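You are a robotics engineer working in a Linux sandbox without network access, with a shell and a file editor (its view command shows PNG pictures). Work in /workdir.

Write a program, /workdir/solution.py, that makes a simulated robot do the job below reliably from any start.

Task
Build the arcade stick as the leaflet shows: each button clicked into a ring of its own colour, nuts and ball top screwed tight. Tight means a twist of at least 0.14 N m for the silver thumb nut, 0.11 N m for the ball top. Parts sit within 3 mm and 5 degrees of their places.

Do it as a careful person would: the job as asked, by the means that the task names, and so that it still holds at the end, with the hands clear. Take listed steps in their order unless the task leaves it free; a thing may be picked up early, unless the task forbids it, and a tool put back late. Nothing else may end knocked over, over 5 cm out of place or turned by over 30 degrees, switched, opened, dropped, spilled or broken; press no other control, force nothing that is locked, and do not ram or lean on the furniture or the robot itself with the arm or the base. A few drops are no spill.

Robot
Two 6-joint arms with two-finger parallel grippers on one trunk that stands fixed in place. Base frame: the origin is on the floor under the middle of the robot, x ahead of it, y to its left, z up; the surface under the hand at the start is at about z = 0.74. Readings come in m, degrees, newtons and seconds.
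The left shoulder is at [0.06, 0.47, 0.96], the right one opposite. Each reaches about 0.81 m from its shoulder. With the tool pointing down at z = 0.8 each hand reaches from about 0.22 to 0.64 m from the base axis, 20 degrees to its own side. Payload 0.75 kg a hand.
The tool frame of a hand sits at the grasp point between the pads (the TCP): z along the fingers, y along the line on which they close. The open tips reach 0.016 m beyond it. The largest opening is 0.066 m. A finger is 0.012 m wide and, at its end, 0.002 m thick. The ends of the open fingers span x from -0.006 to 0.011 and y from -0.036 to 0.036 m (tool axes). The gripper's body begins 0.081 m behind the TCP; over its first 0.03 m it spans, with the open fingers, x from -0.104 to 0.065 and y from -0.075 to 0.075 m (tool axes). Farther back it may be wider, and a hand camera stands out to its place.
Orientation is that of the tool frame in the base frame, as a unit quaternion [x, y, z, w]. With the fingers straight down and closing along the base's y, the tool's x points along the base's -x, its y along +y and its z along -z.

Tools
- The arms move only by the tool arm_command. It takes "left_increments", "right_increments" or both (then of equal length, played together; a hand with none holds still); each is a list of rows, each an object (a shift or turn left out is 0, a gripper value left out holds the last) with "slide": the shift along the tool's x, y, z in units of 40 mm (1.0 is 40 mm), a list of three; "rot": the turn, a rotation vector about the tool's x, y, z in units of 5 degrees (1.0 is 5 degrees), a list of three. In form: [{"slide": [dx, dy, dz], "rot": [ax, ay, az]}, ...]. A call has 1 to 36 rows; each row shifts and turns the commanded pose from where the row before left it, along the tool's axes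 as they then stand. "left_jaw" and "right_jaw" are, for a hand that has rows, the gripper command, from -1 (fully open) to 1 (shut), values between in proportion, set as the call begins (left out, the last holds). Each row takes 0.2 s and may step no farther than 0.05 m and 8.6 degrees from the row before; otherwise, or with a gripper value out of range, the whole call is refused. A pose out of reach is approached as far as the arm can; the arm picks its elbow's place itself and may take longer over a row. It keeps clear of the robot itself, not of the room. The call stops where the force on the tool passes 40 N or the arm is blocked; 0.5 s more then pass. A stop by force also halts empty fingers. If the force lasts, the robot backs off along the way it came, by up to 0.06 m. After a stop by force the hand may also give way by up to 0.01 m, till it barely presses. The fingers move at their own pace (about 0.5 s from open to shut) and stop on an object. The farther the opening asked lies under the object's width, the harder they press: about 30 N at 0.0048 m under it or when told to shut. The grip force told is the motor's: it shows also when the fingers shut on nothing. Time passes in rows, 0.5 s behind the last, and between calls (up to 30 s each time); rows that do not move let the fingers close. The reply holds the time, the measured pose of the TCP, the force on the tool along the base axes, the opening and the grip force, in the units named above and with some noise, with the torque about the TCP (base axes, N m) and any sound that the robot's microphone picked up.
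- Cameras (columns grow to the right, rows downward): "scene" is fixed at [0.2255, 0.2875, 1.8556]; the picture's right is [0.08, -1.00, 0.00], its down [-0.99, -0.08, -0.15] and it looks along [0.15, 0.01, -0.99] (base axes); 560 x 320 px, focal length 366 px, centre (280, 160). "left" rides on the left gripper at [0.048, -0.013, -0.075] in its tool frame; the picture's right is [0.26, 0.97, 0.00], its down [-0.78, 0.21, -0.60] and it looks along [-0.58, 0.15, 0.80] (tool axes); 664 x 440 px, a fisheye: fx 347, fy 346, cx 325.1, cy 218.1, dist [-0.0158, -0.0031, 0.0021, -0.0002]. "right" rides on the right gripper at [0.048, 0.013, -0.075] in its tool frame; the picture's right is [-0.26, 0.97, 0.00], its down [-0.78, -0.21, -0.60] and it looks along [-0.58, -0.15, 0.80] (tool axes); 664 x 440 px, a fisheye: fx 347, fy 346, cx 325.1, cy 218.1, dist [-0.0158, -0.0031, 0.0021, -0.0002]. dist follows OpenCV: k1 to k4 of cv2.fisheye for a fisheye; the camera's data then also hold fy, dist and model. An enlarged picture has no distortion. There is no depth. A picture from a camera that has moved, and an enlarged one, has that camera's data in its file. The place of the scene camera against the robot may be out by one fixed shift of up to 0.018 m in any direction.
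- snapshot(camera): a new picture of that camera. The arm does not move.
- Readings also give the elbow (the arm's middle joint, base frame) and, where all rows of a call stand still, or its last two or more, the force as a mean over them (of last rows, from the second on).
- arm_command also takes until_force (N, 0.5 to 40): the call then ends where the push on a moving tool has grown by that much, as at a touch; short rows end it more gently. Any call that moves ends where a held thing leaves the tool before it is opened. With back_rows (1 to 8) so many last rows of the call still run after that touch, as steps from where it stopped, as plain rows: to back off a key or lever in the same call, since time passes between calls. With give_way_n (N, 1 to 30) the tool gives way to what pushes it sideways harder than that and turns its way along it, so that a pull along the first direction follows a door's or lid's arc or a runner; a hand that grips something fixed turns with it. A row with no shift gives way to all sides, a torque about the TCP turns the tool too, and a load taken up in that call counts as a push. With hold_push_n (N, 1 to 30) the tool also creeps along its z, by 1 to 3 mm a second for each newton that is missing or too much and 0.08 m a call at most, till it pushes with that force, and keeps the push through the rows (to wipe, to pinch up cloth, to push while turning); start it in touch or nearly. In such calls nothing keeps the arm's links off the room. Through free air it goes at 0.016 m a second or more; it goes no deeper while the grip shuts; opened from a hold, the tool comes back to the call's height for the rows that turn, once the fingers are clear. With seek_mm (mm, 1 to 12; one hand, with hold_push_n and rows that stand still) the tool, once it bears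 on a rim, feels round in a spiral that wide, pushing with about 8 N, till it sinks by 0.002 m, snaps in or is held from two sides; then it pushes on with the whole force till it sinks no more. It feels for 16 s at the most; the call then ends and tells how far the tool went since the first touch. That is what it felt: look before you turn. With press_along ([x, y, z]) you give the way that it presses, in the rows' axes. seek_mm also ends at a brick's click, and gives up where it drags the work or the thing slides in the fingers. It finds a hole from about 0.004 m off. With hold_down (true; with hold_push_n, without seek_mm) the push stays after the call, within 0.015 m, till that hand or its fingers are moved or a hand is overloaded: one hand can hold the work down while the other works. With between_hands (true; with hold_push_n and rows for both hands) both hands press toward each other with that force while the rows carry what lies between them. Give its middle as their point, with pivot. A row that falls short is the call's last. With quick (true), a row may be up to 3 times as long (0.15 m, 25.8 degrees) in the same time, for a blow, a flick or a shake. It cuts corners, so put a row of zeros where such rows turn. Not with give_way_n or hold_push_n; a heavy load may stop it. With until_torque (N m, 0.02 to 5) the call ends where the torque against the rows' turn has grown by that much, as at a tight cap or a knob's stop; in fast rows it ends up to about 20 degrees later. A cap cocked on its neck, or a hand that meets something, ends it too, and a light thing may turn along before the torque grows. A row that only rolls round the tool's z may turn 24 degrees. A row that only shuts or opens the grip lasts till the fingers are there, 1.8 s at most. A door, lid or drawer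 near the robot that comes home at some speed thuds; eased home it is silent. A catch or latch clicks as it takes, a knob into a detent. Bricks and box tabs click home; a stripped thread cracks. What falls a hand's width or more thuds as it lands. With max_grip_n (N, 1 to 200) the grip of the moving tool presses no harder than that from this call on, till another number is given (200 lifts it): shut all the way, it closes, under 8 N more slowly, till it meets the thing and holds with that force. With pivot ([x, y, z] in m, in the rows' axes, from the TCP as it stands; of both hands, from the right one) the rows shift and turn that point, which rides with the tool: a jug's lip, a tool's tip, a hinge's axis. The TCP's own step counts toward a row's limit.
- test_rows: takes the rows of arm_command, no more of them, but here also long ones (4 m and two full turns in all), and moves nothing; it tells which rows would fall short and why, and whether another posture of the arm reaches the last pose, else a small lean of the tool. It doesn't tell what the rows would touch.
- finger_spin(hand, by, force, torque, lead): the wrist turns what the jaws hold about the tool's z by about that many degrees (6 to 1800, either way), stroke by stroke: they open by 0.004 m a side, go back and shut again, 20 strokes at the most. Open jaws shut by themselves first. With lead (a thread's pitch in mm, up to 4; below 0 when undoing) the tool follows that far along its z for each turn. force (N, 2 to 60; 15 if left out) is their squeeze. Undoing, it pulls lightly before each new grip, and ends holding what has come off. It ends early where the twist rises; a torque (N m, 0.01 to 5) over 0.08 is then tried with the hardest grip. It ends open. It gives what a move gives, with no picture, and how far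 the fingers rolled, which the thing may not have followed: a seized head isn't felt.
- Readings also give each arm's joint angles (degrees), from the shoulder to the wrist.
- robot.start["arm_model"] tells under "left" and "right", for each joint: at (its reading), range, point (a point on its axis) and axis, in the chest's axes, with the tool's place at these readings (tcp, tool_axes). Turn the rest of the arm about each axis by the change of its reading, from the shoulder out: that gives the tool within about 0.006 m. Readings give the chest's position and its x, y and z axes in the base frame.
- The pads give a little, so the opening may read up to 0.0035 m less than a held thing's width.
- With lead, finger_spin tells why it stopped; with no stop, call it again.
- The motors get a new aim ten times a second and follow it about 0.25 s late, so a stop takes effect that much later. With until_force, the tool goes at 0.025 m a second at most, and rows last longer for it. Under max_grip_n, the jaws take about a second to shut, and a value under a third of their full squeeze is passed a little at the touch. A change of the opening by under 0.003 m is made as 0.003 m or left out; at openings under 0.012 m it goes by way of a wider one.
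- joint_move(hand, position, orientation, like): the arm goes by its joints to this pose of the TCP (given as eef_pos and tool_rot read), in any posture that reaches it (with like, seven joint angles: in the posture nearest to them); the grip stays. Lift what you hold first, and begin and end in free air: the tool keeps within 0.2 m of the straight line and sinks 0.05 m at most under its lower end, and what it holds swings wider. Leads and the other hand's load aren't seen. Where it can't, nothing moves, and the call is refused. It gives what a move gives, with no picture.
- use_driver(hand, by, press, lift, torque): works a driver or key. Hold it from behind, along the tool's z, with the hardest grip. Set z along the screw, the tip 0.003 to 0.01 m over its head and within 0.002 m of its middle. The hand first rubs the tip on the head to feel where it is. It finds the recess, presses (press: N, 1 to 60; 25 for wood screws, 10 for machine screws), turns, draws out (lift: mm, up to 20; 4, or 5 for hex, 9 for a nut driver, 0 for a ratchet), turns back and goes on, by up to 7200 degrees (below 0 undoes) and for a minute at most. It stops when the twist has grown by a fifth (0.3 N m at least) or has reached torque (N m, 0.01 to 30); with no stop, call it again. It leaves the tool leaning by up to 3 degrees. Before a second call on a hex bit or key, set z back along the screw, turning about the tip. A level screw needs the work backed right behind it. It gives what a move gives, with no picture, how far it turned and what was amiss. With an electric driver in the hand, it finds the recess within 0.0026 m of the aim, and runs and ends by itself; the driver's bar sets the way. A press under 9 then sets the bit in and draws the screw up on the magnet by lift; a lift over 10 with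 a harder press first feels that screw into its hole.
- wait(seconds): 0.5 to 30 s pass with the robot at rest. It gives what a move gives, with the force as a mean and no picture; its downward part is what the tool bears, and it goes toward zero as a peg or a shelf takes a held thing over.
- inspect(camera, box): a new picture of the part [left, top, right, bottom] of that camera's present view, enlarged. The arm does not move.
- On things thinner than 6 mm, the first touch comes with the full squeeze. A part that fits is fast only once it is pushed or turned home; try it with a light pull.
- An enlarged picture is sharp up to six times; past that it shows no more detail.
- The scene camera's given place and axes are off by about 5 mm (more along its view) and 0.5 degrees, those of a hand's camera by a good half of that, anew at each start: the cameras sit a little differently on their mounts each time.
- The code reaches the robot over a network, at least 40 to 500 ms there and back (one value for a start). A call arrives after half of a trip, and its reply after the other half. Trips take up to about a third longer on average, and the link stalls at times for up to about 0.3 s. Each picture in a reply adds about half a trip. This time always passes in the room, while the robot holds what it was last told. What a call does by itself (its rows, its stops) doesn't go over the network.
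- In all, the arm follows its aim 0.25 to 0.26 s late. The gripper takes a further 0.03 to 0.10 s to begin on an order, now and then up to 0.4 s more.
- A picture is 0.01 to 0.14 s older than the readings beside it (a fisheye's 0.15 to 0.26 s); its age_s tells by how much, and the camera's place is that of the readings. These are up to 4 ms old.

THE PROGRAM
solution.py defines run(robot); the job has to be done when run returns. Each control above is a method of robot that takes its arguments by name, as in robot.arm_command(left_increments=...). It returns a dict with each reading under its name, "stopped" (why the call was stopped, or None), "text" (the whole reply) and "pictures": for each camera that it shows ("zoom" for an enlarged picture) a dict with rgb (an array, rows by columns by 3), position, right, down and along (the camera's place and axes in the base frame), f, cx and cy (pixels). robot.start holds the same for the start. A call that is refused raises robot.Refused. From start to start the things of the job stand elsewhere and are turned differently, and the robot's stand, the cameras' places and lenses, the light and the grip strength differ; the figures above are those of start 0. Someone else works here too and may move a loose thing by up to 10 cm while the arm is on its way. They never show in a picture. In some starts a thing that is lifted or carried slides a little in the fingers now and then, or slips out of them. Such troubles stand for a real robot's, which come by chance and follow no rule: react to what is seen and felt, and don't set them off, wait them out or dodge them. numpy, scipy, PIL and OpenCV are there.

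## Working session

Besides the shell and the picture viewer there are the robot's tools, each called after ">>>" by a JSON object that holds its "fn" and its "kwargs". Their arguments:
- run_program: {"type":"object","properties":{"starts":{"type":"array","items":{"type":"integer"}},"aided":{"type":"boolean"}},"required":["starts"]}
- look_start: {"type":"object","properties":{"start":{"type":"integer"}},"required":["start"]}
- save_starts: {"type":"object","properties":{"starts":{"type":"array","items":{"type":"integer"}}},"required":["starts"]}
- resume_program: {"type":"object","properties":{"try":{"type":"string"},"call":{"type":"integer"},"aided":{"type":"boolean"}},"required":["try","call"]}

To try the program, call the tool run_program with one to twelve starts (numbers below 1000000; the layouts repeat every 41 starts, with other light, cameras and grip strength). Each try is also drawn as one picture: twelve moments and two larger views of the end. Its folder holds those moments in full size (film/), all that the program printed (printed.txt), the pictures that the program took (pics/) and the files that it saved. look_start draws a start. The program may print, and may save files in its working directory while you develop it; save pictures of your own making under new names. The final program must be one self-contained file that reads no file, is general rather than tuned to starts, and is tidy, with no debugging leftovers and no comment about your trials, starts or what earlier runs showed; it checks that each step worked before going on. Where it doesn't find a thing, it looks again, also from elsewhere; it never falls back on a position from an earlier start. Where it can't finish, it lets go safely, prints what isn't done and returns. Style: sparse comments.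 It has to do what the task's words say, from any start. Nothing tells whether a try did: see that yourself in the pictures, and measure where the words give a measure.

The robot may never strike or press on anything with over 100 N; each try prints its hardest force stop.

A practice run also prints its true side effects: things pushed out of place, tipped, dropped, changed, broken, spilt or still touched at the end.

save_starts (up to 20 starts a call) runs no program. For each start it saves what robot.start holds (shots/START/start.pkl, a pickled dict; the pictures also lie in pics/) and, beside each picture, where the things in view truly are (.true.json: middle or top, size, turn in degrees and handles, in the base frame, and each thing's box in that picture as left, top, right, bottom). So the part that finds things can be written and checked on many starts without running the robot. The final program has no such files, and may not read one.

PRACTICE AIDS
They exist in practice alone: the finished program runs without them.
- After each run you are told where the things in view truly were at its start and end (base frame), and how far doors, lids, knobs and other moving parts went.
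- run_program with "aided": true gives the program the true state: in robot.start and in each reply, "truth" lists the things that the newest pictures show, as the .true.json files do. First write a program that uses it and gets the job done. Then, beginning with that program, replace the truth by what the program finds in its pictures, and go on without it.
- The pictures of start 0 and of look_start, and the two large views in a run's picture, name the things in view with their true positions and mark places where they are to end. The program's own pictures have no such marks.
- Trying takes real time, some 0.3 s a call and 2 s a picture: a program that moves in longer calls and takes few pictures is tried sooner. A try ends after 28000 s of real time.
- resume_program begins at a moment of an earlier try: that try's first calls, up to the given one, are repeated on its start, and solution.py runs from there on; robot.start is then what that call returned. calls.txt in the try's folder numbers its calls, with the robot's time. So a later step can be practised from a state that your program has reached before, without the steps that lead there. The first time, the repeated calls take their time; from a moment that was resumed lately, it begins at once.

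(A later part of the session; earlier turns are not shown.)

```bash
cd /workdir && ls src dev runs | head -80 && wc -l src/*.py
```

```text
dev:
_tmp.py
an8.pkl
an8.py
an8b.py
an8c.py
an8d.py
an8e.py
an9.py
an9b.py
ba.py
ba0.pkl
ba1.pkl
ba2.py
ba3.pkl
ba3.py
ba4.py
bal.py
base0.py
build.sh
cal0.py
calv.py
core.py
err0.pkl
finger.py
fit1.py
fric.py
fric2.py
logged.py
mock.py
mont.py
mounts.pkl
py
show.py
t_1.py
t_err.py
t_j2.py
t_nut.py
t_servo.py
t_servo2.py
t_stair.py
t_survey.py
t_survey2.py
util.py

runs:
002_start1
003_start0
004_start0
005_start0
006_start0
007_start0
007_start3
007_start9
008_start0
008_start4
008_start8
008_start9
009_start0
009_start9
010_start0
011_start1
011_start12
011_start13
011_start14
011_start18
011_start19
011_start2
011_start5
011_start6
011_start8
012_start0
012_start1
012_start8
013_start8
014_start0
014_start1
014_start7
015_start1
015_start7
  129 src/a_geom.py
  344 src/b_view.py
  152 src/c_models.py
  190 src/d_kin.py
  225 src/e_arm.py
  229 src/f_bench.py
  162 src/g_find.py
  247 src/h_handle.py
   57 src/i_build.py
 1735 total
```

```bash
cd /workdir && cat src/a_geom.py src/b_view.py
```

```text
"""Builds the arcade stick with two soft arms, guided by model fits in the cameras' pictures."""
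import functools
import itertools

import cv2
import numpy as np
from scipy import ndimage
from scipy.linalg import block_diag
from scipy.spatial import ConvexHull
from scipy.spatial.transform import Rotation

MM = 1e-3
DEG = np.pi / 180
UP = np.array([0.0, 0.0, 1.0])
DOWN = np.diag([-1.0, 1.0, -1.0])
HANDS = ("left", "right")


# ---------------------------------------------------------------- geometry

def unit(v):
    v = np.asarray(v, float)
    return v / np.maximum(np.linalg.norm(v, axis=-1, keepdims=True), 1e-12)


def norm(v):
    return float(np.linalg.norm(v))


def rot(vector):
    return cv2.Rodrigues(np.asarray(vector, float))[0]


def rotvec(R):
    return Rotation.from_matrix(R[:3, :3]).as_rotvec()


def rot_y(a):
    c, s = np.cos(a), np.sin(a)
    return np.array([[c, 0, s], [0, 1, 0], [-s, 0, c]])


def rot_z(a):
    c, s = np.cos(a), np.sin(a)
    return np.array([[c, -s, 0], [s, c, 0], [0, 0, 1]])


def wrap(a, period=2 * np.pi):
    return (a + period / 2) % period - period / 2


def frame(p=(0, 0, 0), R=None):
    T = np.eye(4)
    T[:3, 3] = p
    if R is not None:
        T[:3, :3] = R
    return T


def inv(T):
    return frame(-T[:3, :3].T @ T[:3, 3], T[:3, :3].T)


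def apply(T, P):
    return np.asarray(P, float) @ T[:3, :3].T + T[:3, 3]


def nudged(T, step):
    """T shifted by step[:3] and turned about its own origin by step[3:], in outer axes."""
    return frame(T[:3, 3] + step[:3], rot(step[3:]) @ T[:3, :3])


def gap(T, T0):
    """The step that nudges T0 onto T."""
    return np.r_[T[:3, 3] - T0[:3, 3], rotvec(T[:3, :3] @ T0[:3, :3].T)]


def lifted(T, height):
    return frame(T[:3, 3] + height * UP, T[:3, :3])


def backed(T, distance):
    return T @ frame([0, 0, -distance])


def yaw_of(T):
    return np.arctan2(T[1, 0] - T[0, 1], T[0, 0] + T[1, 1])


def tilt_of(T):
    return np.arccos(np.clip(T[2, 2], -1, 1))


def lean_of(tool):
    return np.pi - tilt_of(tool)


def swing(a, b):
    """The shortest rotation that takes direction a to direction b."""
    axis = np.cross(a, b)
    if norm(axis) < 1e-9:
        axis = np.cross(a, [0.36, 0.48, 0.8])
    return rot(unit(axis) * np.arctan2(norm(np.cross(a, b)), np.dot(a, b)))


def skew(v):
    return np.array([[0, -v[2], v[1]], [v[2], 0, -v[0]], [-v[1], v[0], 0]])


def spread(*sigmas):
    return np.diag(np.square(sigmas))


def camera_frame(picture):
    axes = np.c_[picture["right"], picture["down"], picture["along"]]
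    return frame(picture["position"], Rotation.from_matrix(axes).as_matrix())


def tool_frame(reply, hand):
    return frame(reply[hand + "_eef_pos"], Rotation.from_quat(reply[hand + "_tool_rot"]).as_matrix())


def ring(count):
    a = np.arange(count) * 2 * np.pi / count
    return np.c_[np.cos(a), np.sin(a), np.zeros(count)]


def grid(*axes):
    return np.array(list(itertools.product(*axes)), float)


# ---------------------------------------------------------------- pictures and model fits

HUES = {"red": 0, "orange": -42, "yellow": -80, "green": -155, "blue": 130}
GREY_ON_MAT = np.array([0.2, -0.11])


def tint(rgb):
    """The logarithms of red and of blue over green, which shadows hardly change."""
    logs = np.log(rgb + 8.0)
    return logs[..., ::2] - logs[..., 1:2]


def colour_name(tints):
    """The colour of a patch, from its tints against the mat's; None for black, grey and white."""
    tints = tints - GREY_ON_MAT
    vivid = tints[np.linalg.norm(tints, axis=1) > 0.42]
    if len(vivid) > 0.3 * len(tints):
        red, blue = np.median(vivid, 0)
        return min(HUES, key=lambda name: abs(wrap(np.arctan2(blue, red) - HUES[name] * DEG)))


class View:
    """A picture, its lens, the camera's place T and the solids that may block its sight."""

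    def __init__(self, picture, T, blockers=()):
        self.rgb = np.asarray(picture["rgb"])
        self.T = T
        self.blockers = list(blockers)
        self.size = np.array(self.rgb.shape[1::-1])
        self.focal = np.array([picture["f"], picture.get("fy", picture["f"])], float)
        self.centre = np.array([picture["cx"], picture["cy"]], float) - 0.5
        self.dist = np.asarray(picture["dist"], float) if picture.get("model") == "fisheye" else None
        self.blurs = {}

    @property
    def eye(self):
        return self.T[:3, 3]

    def warp(self, angle):
        return angle * np.polyval(np.r_[self.dist[::-1], 1.0], angle * angle)

    def project(self, P):
        q = (np.asarray(P, float) - self.eye) @ self.T[:3, :3]
        if self.dist is None:
            return self.centre + self.focal * q[..., :2] / np.maximum(q[..., 2:], 1e-4)
        r = np.hypot(q[..., 0], q[..., 1]) + 1e-12
        return self.centre + self.focal * q[..., :2] * (self.warp(np.arctan2(r, q[..., 2])) / r)[..., None]

    def rays(self, uv):
        xy = (np.asarray(uv, float) - self.centre) / self.focal
        depth = np.ones(xy.shape[:-1])
        if self.dist is not None:
            r = np.linalg.norm(xy, axis=-1) + 1e-12
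            angle = r
            for _ in range(3):
                angle = angle + r - self.warp(angle)
            depth = r / np.tan(angle)
        return unit(np.concatenate([xy, depth[..., None]], -1)) @ self.T[:3, :3].T

    def on_level(self, uv, z):
        rays = self.rays(uv)
        return self.eye + rays * ((z - self.eye[2]) / np.minimum(rays[..., 2:], -1e-3))

    def scale(self, point):
        """Pixels per metre at a point."""
        return self.focal[0] / norm(point - self.eye)

    def box_round(self, point, size):
        half = np.clip(size / 2 * self.scale(point), 12, self.size[1] / 2 - 1)
        middle = np.clip(self.project(point), half, self.size - 1 - half)
        return np.round(np.r_[middle - half, middle + half]).astype(int).tolist()

    def inside(self, uv, margin=3):
        ok = np.all((uv > margin) & (uv < self.size - 1 - margin), -1)
        if self.dist is not None:
            ok &= np.linalg.norm(uv - self.size / 2, axis=-1) < 0.53 * self.size[0]
        return ok

    def sees(self, P):
        ok = self.inside(self.project(P))
        for shape, T in self.blockers:
            back = inv(T)
            ok[ok] = ~shape.hides(apply(back, self.eye), apply(back, P[ok]))
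        return ok

    def sample(self, uv, blur=1.0):
        blur = 2 ** (round(2 * np.log2(max(blur, 0.7))) / 2)
        if blur not in self.blurs:
            self.blurs[blur] = cv2.GaussianBlur(self.rgb.astype(np.float32), (0, 0), blur)
        flat = np.asarray(uv, np.float32).reshape(-1, 2)
        rows = np.resize(flat, (len(flat) // 512 + 1, 512, 2))
        out = cv2.remap(self.blurs[blur], rows, None, cv2.INTER_LINEAR, borderMode=cv2.BORDER_REPLICATE)
        return out.reshape(-1, 3)[:len(flat)].reshape(np.shape(uv)[:-1] + (3,))

    def edges_across(self, uv, normal, reach, polarity, keep=3):
        """Offsets along each normal to the strongest edges within reach, and their contrasts."""
        step = max(1.0, reach / 8)
        count = int(np.ceil(reach / step)) + 2
        along = normal[:, ::-1] * [1, -1]
        taps = (uv[:, None, None] + normal[:, None, None] * (np.arange(-count, count + 1) * step)[:, None, None]
                + along[:, None, None] * (np.arange(-2, 3) * 1.3 * step)[:, None])
        colour = np.sqrt(self.sample(taps, 0.9 * step) + 6)
        across = (colour[:, 2:] - colour[:, :-2]).mean(2)
        sideways = (colour[:, 1:-1, 3:] - colour[:, 1:-1, :2]).mean(2) * 2 / 3.9
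        strength = np.linalg.norm(across, axis=-1)
        mid, before, after = strength[:, 1:-1], strength[:, :-2], strength[:, 2:]
        contrast = mid - 1.5 * np.linalg.norm(sideways, axis=-1)[:, 1:-1]
        wrong_way = polarity[:, None] * across.sum(-1)[:, 1:-1] > 0
        contrast[(mid < before) | (mid <= after) | wrong_way] = 0
        fine = 0.5 * (before - after) / np.minimum(before - 2 * mid + after, -1e-6)
        offsets = (np.arange(2 - count, count - 1) + np.clip(fine, -0.5, 0.5)) * step
        best = np.argsort(-contrast, 1)[:, :keep]
        return np.take_along_axis(offsets, best, 1), np.maximum(np.take_along_axis(contrast, best, 1), 0)


class Hull:
    """A convex solid, from its corners in mm."""

    def __init__(self, corners):
        self.corners = np.asarray(corners, float) * MM
        planes = np.unique(ConvexHull(self.corners).equations.round(7), axis=0)
        self.normals, self.offsets = planes[:, :3], planes[:, 3]

    def hides(self, eye, P, skin):
        start = P @ self.normals.T + self.offsets + skin
        rate = (eye - P) @ self.normals.T
        t = -start / np.where(np.abs(rate) < 1e-12, 1e-12, rate)
        enter = np.where(rate < 0, t, 0).max(1, initial=0)
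        return enter < np.where(rate < 0, 1, t).min(1, initial=1)


class Shape:
    """Edges and solids of a rigid thing, given in mm in its own axes.

    Every edge sample has a direction to the outside and a polarity: 1 where the inside is known
    to be the brighter side, -1 where it is the darker one, else 0. A rounded rim shows only where it is part of
    the outline; its samples also tell whether it is a top (1) or a bottom (-1)."""

    def __init__(self, pitch=2.0, skin=0.15):
        self.pitch, self.skin = pitch, skin * MM
        self.solids, self.rounds, self.balls = [], [], []
        self.samples = np.zeros((0, 11))

    def add(self, points, tangents, outward, polarity, rounded=0):
        block = np.zeros((len(points), 11))
        block[:, :3], block[:, 3:6], block[:, 6:9], block[:, 9:] = points * MM, tangents, outward, (polarity, rounded)
        self.samples = np.vstack([self.samples, block])
        return self

    def line(self, a, b, outward=(0, 0, 0), polarity=0):
        a, b = np.array(a, float), np.array(b, float)
        count = max(1, round(norm(b - a) / self.pitch))
        return self.add(a + np.outer((np.arange(count) + 0.5) / count, b - a), unit(b - a), outward, polarity)

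    def rect(self, x, y, z, polarity=0):
        for side, out in enumerate((-1, 1)):
            self.line((x[side], y[0], z), (x[side], y[1], z), (out, 0, 0), polarity)
            self.line((x[0], y[side], z), (x[1], y[side], z), (0, out, 0), polarity)
        return self

    def block(self, x, y, z):
        self.solids.append(Hull(grid(x, y, z)))
        return self

    def box(self, x, y, z, foot=True):
        for a, b in itertools.product(x, y):
            self.line((a, b, z[0]), (a, b, z[1]))
        if foot:
            self.rect(x, y, z[0])
        return self.rect(x, y, z[1]).block(x, y, z)

    def circle(self, radius, z, at=(0, 0), polarity=0, rounded=0):
        out = ring(max(12, round(2 * np.pi * radius / self.pitch)))
        return self.add(out * radius + (*at, z), np.cross(UP, out), out, polarity, rounded)

    def cylinder(self, radius, z, at=(0, 0), rims=(0, 1), rounded=False):
        self.solids.append(Hull(np.vstack([ring(24) * radius + (*at, h) for h in z])))
        self.rounds.append((radius * MM, np.array(z) * MM, np.array([*at, 0]) * MM))
        for end in rims:
            self.circle(radius, z[end], at, rounded=rounded * (2 * end - 1))
        return self

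    def ball(self, radius, z):
        self.balls.append((radius * MM, z * MM * UP))
        self.solids.append(Hull(np.vstack([(ring(12) * np.cos(a) + np.sin(a) * UP) * radius + z * UP
                                           for a in np.linspace(-1.4, 1.4, 7)])))
        return self

    def hides(self, eye, P):
        hidden = np.zeros(len(P), bool)
        for solid in self.solids:
            hidden |= solid.hides(eye, P, self.skin)
        return hidden

    def outline(self, eye):
        """The edge samples that an eye at this place can see."""
        sight, rounded = eye - self.samples[:, :3], self.samples[:, 10]
        rim = (rounded * sight[:, 2] > 0) != (np.sum(sight * self.samples[:, 6:9], 1) > 0)
        parts = [self.samples[rim | (rounded == 0), :10]]
        for radius, z, at in self.rounds:
            flat = (eye - at) * [1, 1, 0]
            count = max(2, round((z[1] - z[0]) / MM / self.pitch))
            share = (np.arange(count) + 0.5) / count
            cosine = radius / max(norm(flat), 1e-6)
            for side in (-1, 1) if abs(cosine) < 0.9 else ():
                out = rot_z(side * np.arccos(cosine)) @ unit(flat)
                points = at + out * radius + np.outer(z[0] + share * (z[1] - z[0]), UP)
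                parts.append(np.c_[points, np.tile([*UP, *out, 0], (count, 1))])
        for radius, at in self.balls:
            towards, sine = unit(eye - at), radius / norm(eye - at)
            out = ring(round(2 * np.pi * radius / MM / self.pitch)) @ swing(UP, towards).T
            points = at + radius * (sine * towards + np.sqrt(1 - sine ** 2) * out)
            parts.append(np.c_[points, np.cross(towards, out), out, np.zeros(len(out))])
        samples = np.vstack(parts)
        return samples[~self.hides(eye, samples[:, :3])]


class Fit:
    """A shape's fitted place, what the picture told about it, and the share of its edges found."""

    def __init__(self, T, information=None, score=0.0, count=0):
        self.T, self.score, self.count = T, score, count
        self.information = np.zeros((6, 6)) if information is None else information


def visible_edges(view, shape, T):
    samples = shape.outline(apply(inv(T), view.eye))
    samples = samples[view.sees(apply(T, samples[:, :3]))]
    P = apply(T, samples[:, :3])
    uv = view.project(P)
    tangent = view.project(P + 1e-4 * samples[:, 3:6] @ T[:3, :3].T) - uv
    normal = unit(tangent[:, ::-1] * [1, -1])
    outward = np.sum((view.project(P + 1e-4 * samples[:, 6:9] @ T[:3, :3].T) - uv) * normal, 1)
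    return samples[:, :3], uv, normal, samples[:, 9] * np.sign(outward)


def fit_shape(view, shape, T, covariance, reach, prior=None):
    """Moves a shape from T onto the picture's edges, searching `reach` metres to either side."""
    prior = T if prior is None else prior
    stiffness = np.linalg.inv(covariance)
    scale = view.scale(T[:3, 3])
    noise = max(0.6, 0.12 * MM * scale)
    reach, finest = reach * scale, 4 * noise
    reaches = [max(reach * 0.6 ** k, finest) for k in range(max(0, int(np.log(reach / finest) / 0.51)) + 3)]
    for reach in reaches:
        points, uv, normal, polarity = visible_edges(view, shape, T)
        if len(points) < 8:
            return Fit(T)
        offsets, contrast = view.edges_across(uv, normal, reach, polarity)
        trust = np.clip((contrast - 0.06) / 0.35, 0, 1) * (0.5 + 0.5 * contrast / (contrast.max(1, keepdims=True) + 1e-6))
        rows = np.arange(len(points))
        for width in (0.6 * reach, 0.4 * reach, 0.3 * reach):
            P = apply(T, points)
            now = view.project(P)
            misses = offsets - np.sum((now - uv) * normal, 1)[:, None]
            weights = trust / (1 + (misses / width) ** 2) ** 2
            pick = weights.argmax(1)
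            miss, weight = misses[rows, pick], weights[rows, pick]
            slope = np.stack([np.sum((view.project(P + 1e-5 * e) - now) * normal, 1) for e in np.eye(3)], 1) / 1e-5
            J = np.c_[slope, np.cross(P - T[:3, 3], slope)]
            weighted = J.T * weight / (width ** 2 * max(1.0, len(points) / 60))
            information = weighted @ J
            T = nudged(T, np.linalg.solve(information + stiffness, weighted @ miss - stiffness @ gap(T, prior)))
    return Fit(T, information, float(weight.mean()), len(points))


def best_fit(view, shape, starts, covariance, reach, good=0.7, tries=8):
    """The best fit from any of the starts, shaken out of near misses along its least certain directions."""
    def merit(fit):
        return fit.score * np.sqrt(fit.count)

    best, prior = max(((fit_shape(view, shape, T, covariance, reach), T) for T in starts), key=lambda f: merit(f[0]))
    random, points = np.random.default_rng(0), shape.samples[::7, :3]
    for _ in range(tries if len(points) else 0):
        if best.score > good or not best.count:
            break
        step = np.linalg.cholesky(np.linalg.inv(best.information + np.linalg.inv(covariance))) @ random.normal(size=6)
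        moves = view.project(apply(nudged(best.T, step), points)) - view.project(apply(best.T, points))
        size = np.sqrt(np.mean(moves ** 2) * 2) / view.scale(best.T[:3, 3])
        shaken = nudged(best.T, step * min(reach, 0.004) * 0.75 / size)
        best = max(best, fit_shape(view, shape, shaken, covariance, min(reach, 0.004), prior), key=merit)
    return best


class Plan:
    """A picture laid flat on the level of a point, `half` metres to each side, for template searches."""

    def __init__(self, view, middle, half, grain):
        self.view, self.grain = view, grain
        self.shape = tuple(2 * np.ceil(np.broadcast_to(half, 2) / grain).astype(int) + 1)
        self.origin = middle - np.r_[np.array(self.shape) // 2 * grain, 0]
        self.points = self.origin + grain * np.stack([*np.indices(self.shape), np.zeros(self.shape)], -1)
        self.rgb = view.sample(view.project(self.points), 0.5 * grain * view.scale(middle))
        coarse = self.points[::3, ::3]
        seen = view.sees(coarse.reshape(-1, 3)).reshape(coarse.shape[:2]).astype(np.uint8)
        self.seen = cv2.erode(cv2.resize(seen, self.shape[::-1], interpolation=cv2.INTER_NEAREST), np.ones((5, 5))) > 0
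        self.responses = None

    def flatten(self, P):
        """Where points seem to lie on the level."""
        rays = P - self.view.eye
        return self.view.eye + rays * (self.origin[2] - self.view.eye[2]) / np.minimum(rays[:, 2:], -0.01)

    def silhouette(self, shape, T):
        mask = np.zeros(self.shape, np.uint8)
        for solid in shape.solids:
            cells = (self.flatten(apply(T, solid.corners)) - self.origin)[:, 1::-1] / self.grain
            cv2.fillConvexPoly(mask, cv2.convexHull(np.round(cells).astype(np.int32)), 1)
        return mask > 0

    def edge_responses(self):
        if self.responses is None:
            dx, dy = np.gradient(cv2.GaussianBlur(np.sqrt(self.rgb + 6), (0, 0), 0.8), axis=(0, 1))
            across = np.array([np.linalg.norm(dx * c + dy * s, axis=-1) for c, s, _ in ring(16)[:8]], np.float32)
            strength = np.clip((2 * across - 2.5 * np.roll(across, 4, 0) - 0.08) / 0.5, 0, 1)
            strength = np.array([cv2.GaussianBlur(cv2.dilate(s, np.ones((3, 3))), (0, 0), 0.8) for s in strength])
            self.responses = (strength - 0.5 * strength.mean(0)) * self.seen
        return self.responses

    def match(self, shape, T):
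        """For each cell, how well the edges of a shape that is turned like T and stands there agree."""
        samples = shape.outline(apply(inv(T), self.view.eye))
        samples = samples[::len(samples) // 250 + 1]
        a, b = (self.flatten(apply(T, samples[:, :3] + d * samples[:, 3:6])) for d in (0, 1e-4))
        bins = np.round(np.arctan2(b[:, 0] - a[:, 0], a[:, 1] - b[:, 1]) * 8 / np.pi).astype(int) % 8
        cells = np.round((a - T[:3, 3])[:, :2] / self.grain).astype(int)
        responses, total = self.edge_responses(), np.zeros(self.shape, np.float32)
        rows, columns = self.shape
        for k, (i, j) in zip(bins.tolist(), np.clip(cells, (-rows, -columns), self.shape).tolist()):
            total[max(-i, 0):rows - max(i, 0), max(-j, 0):columns - max(j, 0)] += (
                responses[k, max(i, 0):rows + min(i, 0), max(j, 0):columns + min(j, 0)])
        return total / len(cells)

    def best_places(self, shape, poses, span, count=3):
        """The best few of the poses, each shifted on the level by up to `span`."""
        found = []
        for T in poses:
            score = self.match(shape, T)
            score[np.linalg.norm(self.points[..., :2] - T[:2, 3], axis=-1) > span] = 0
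            peaks = np.argwhere((score >= cv2.dilate(score, np.ones((7, 7)))) & (score > 0.6 * score.max()))
            found += [(score[i, j], frame([*self.points[i, j, :2], T[2, 3]], T[:3, :3])) for i, j in peaks]
        return [T for _, T in sorted(found, key=lambda item: -item[0])[:count]]
```

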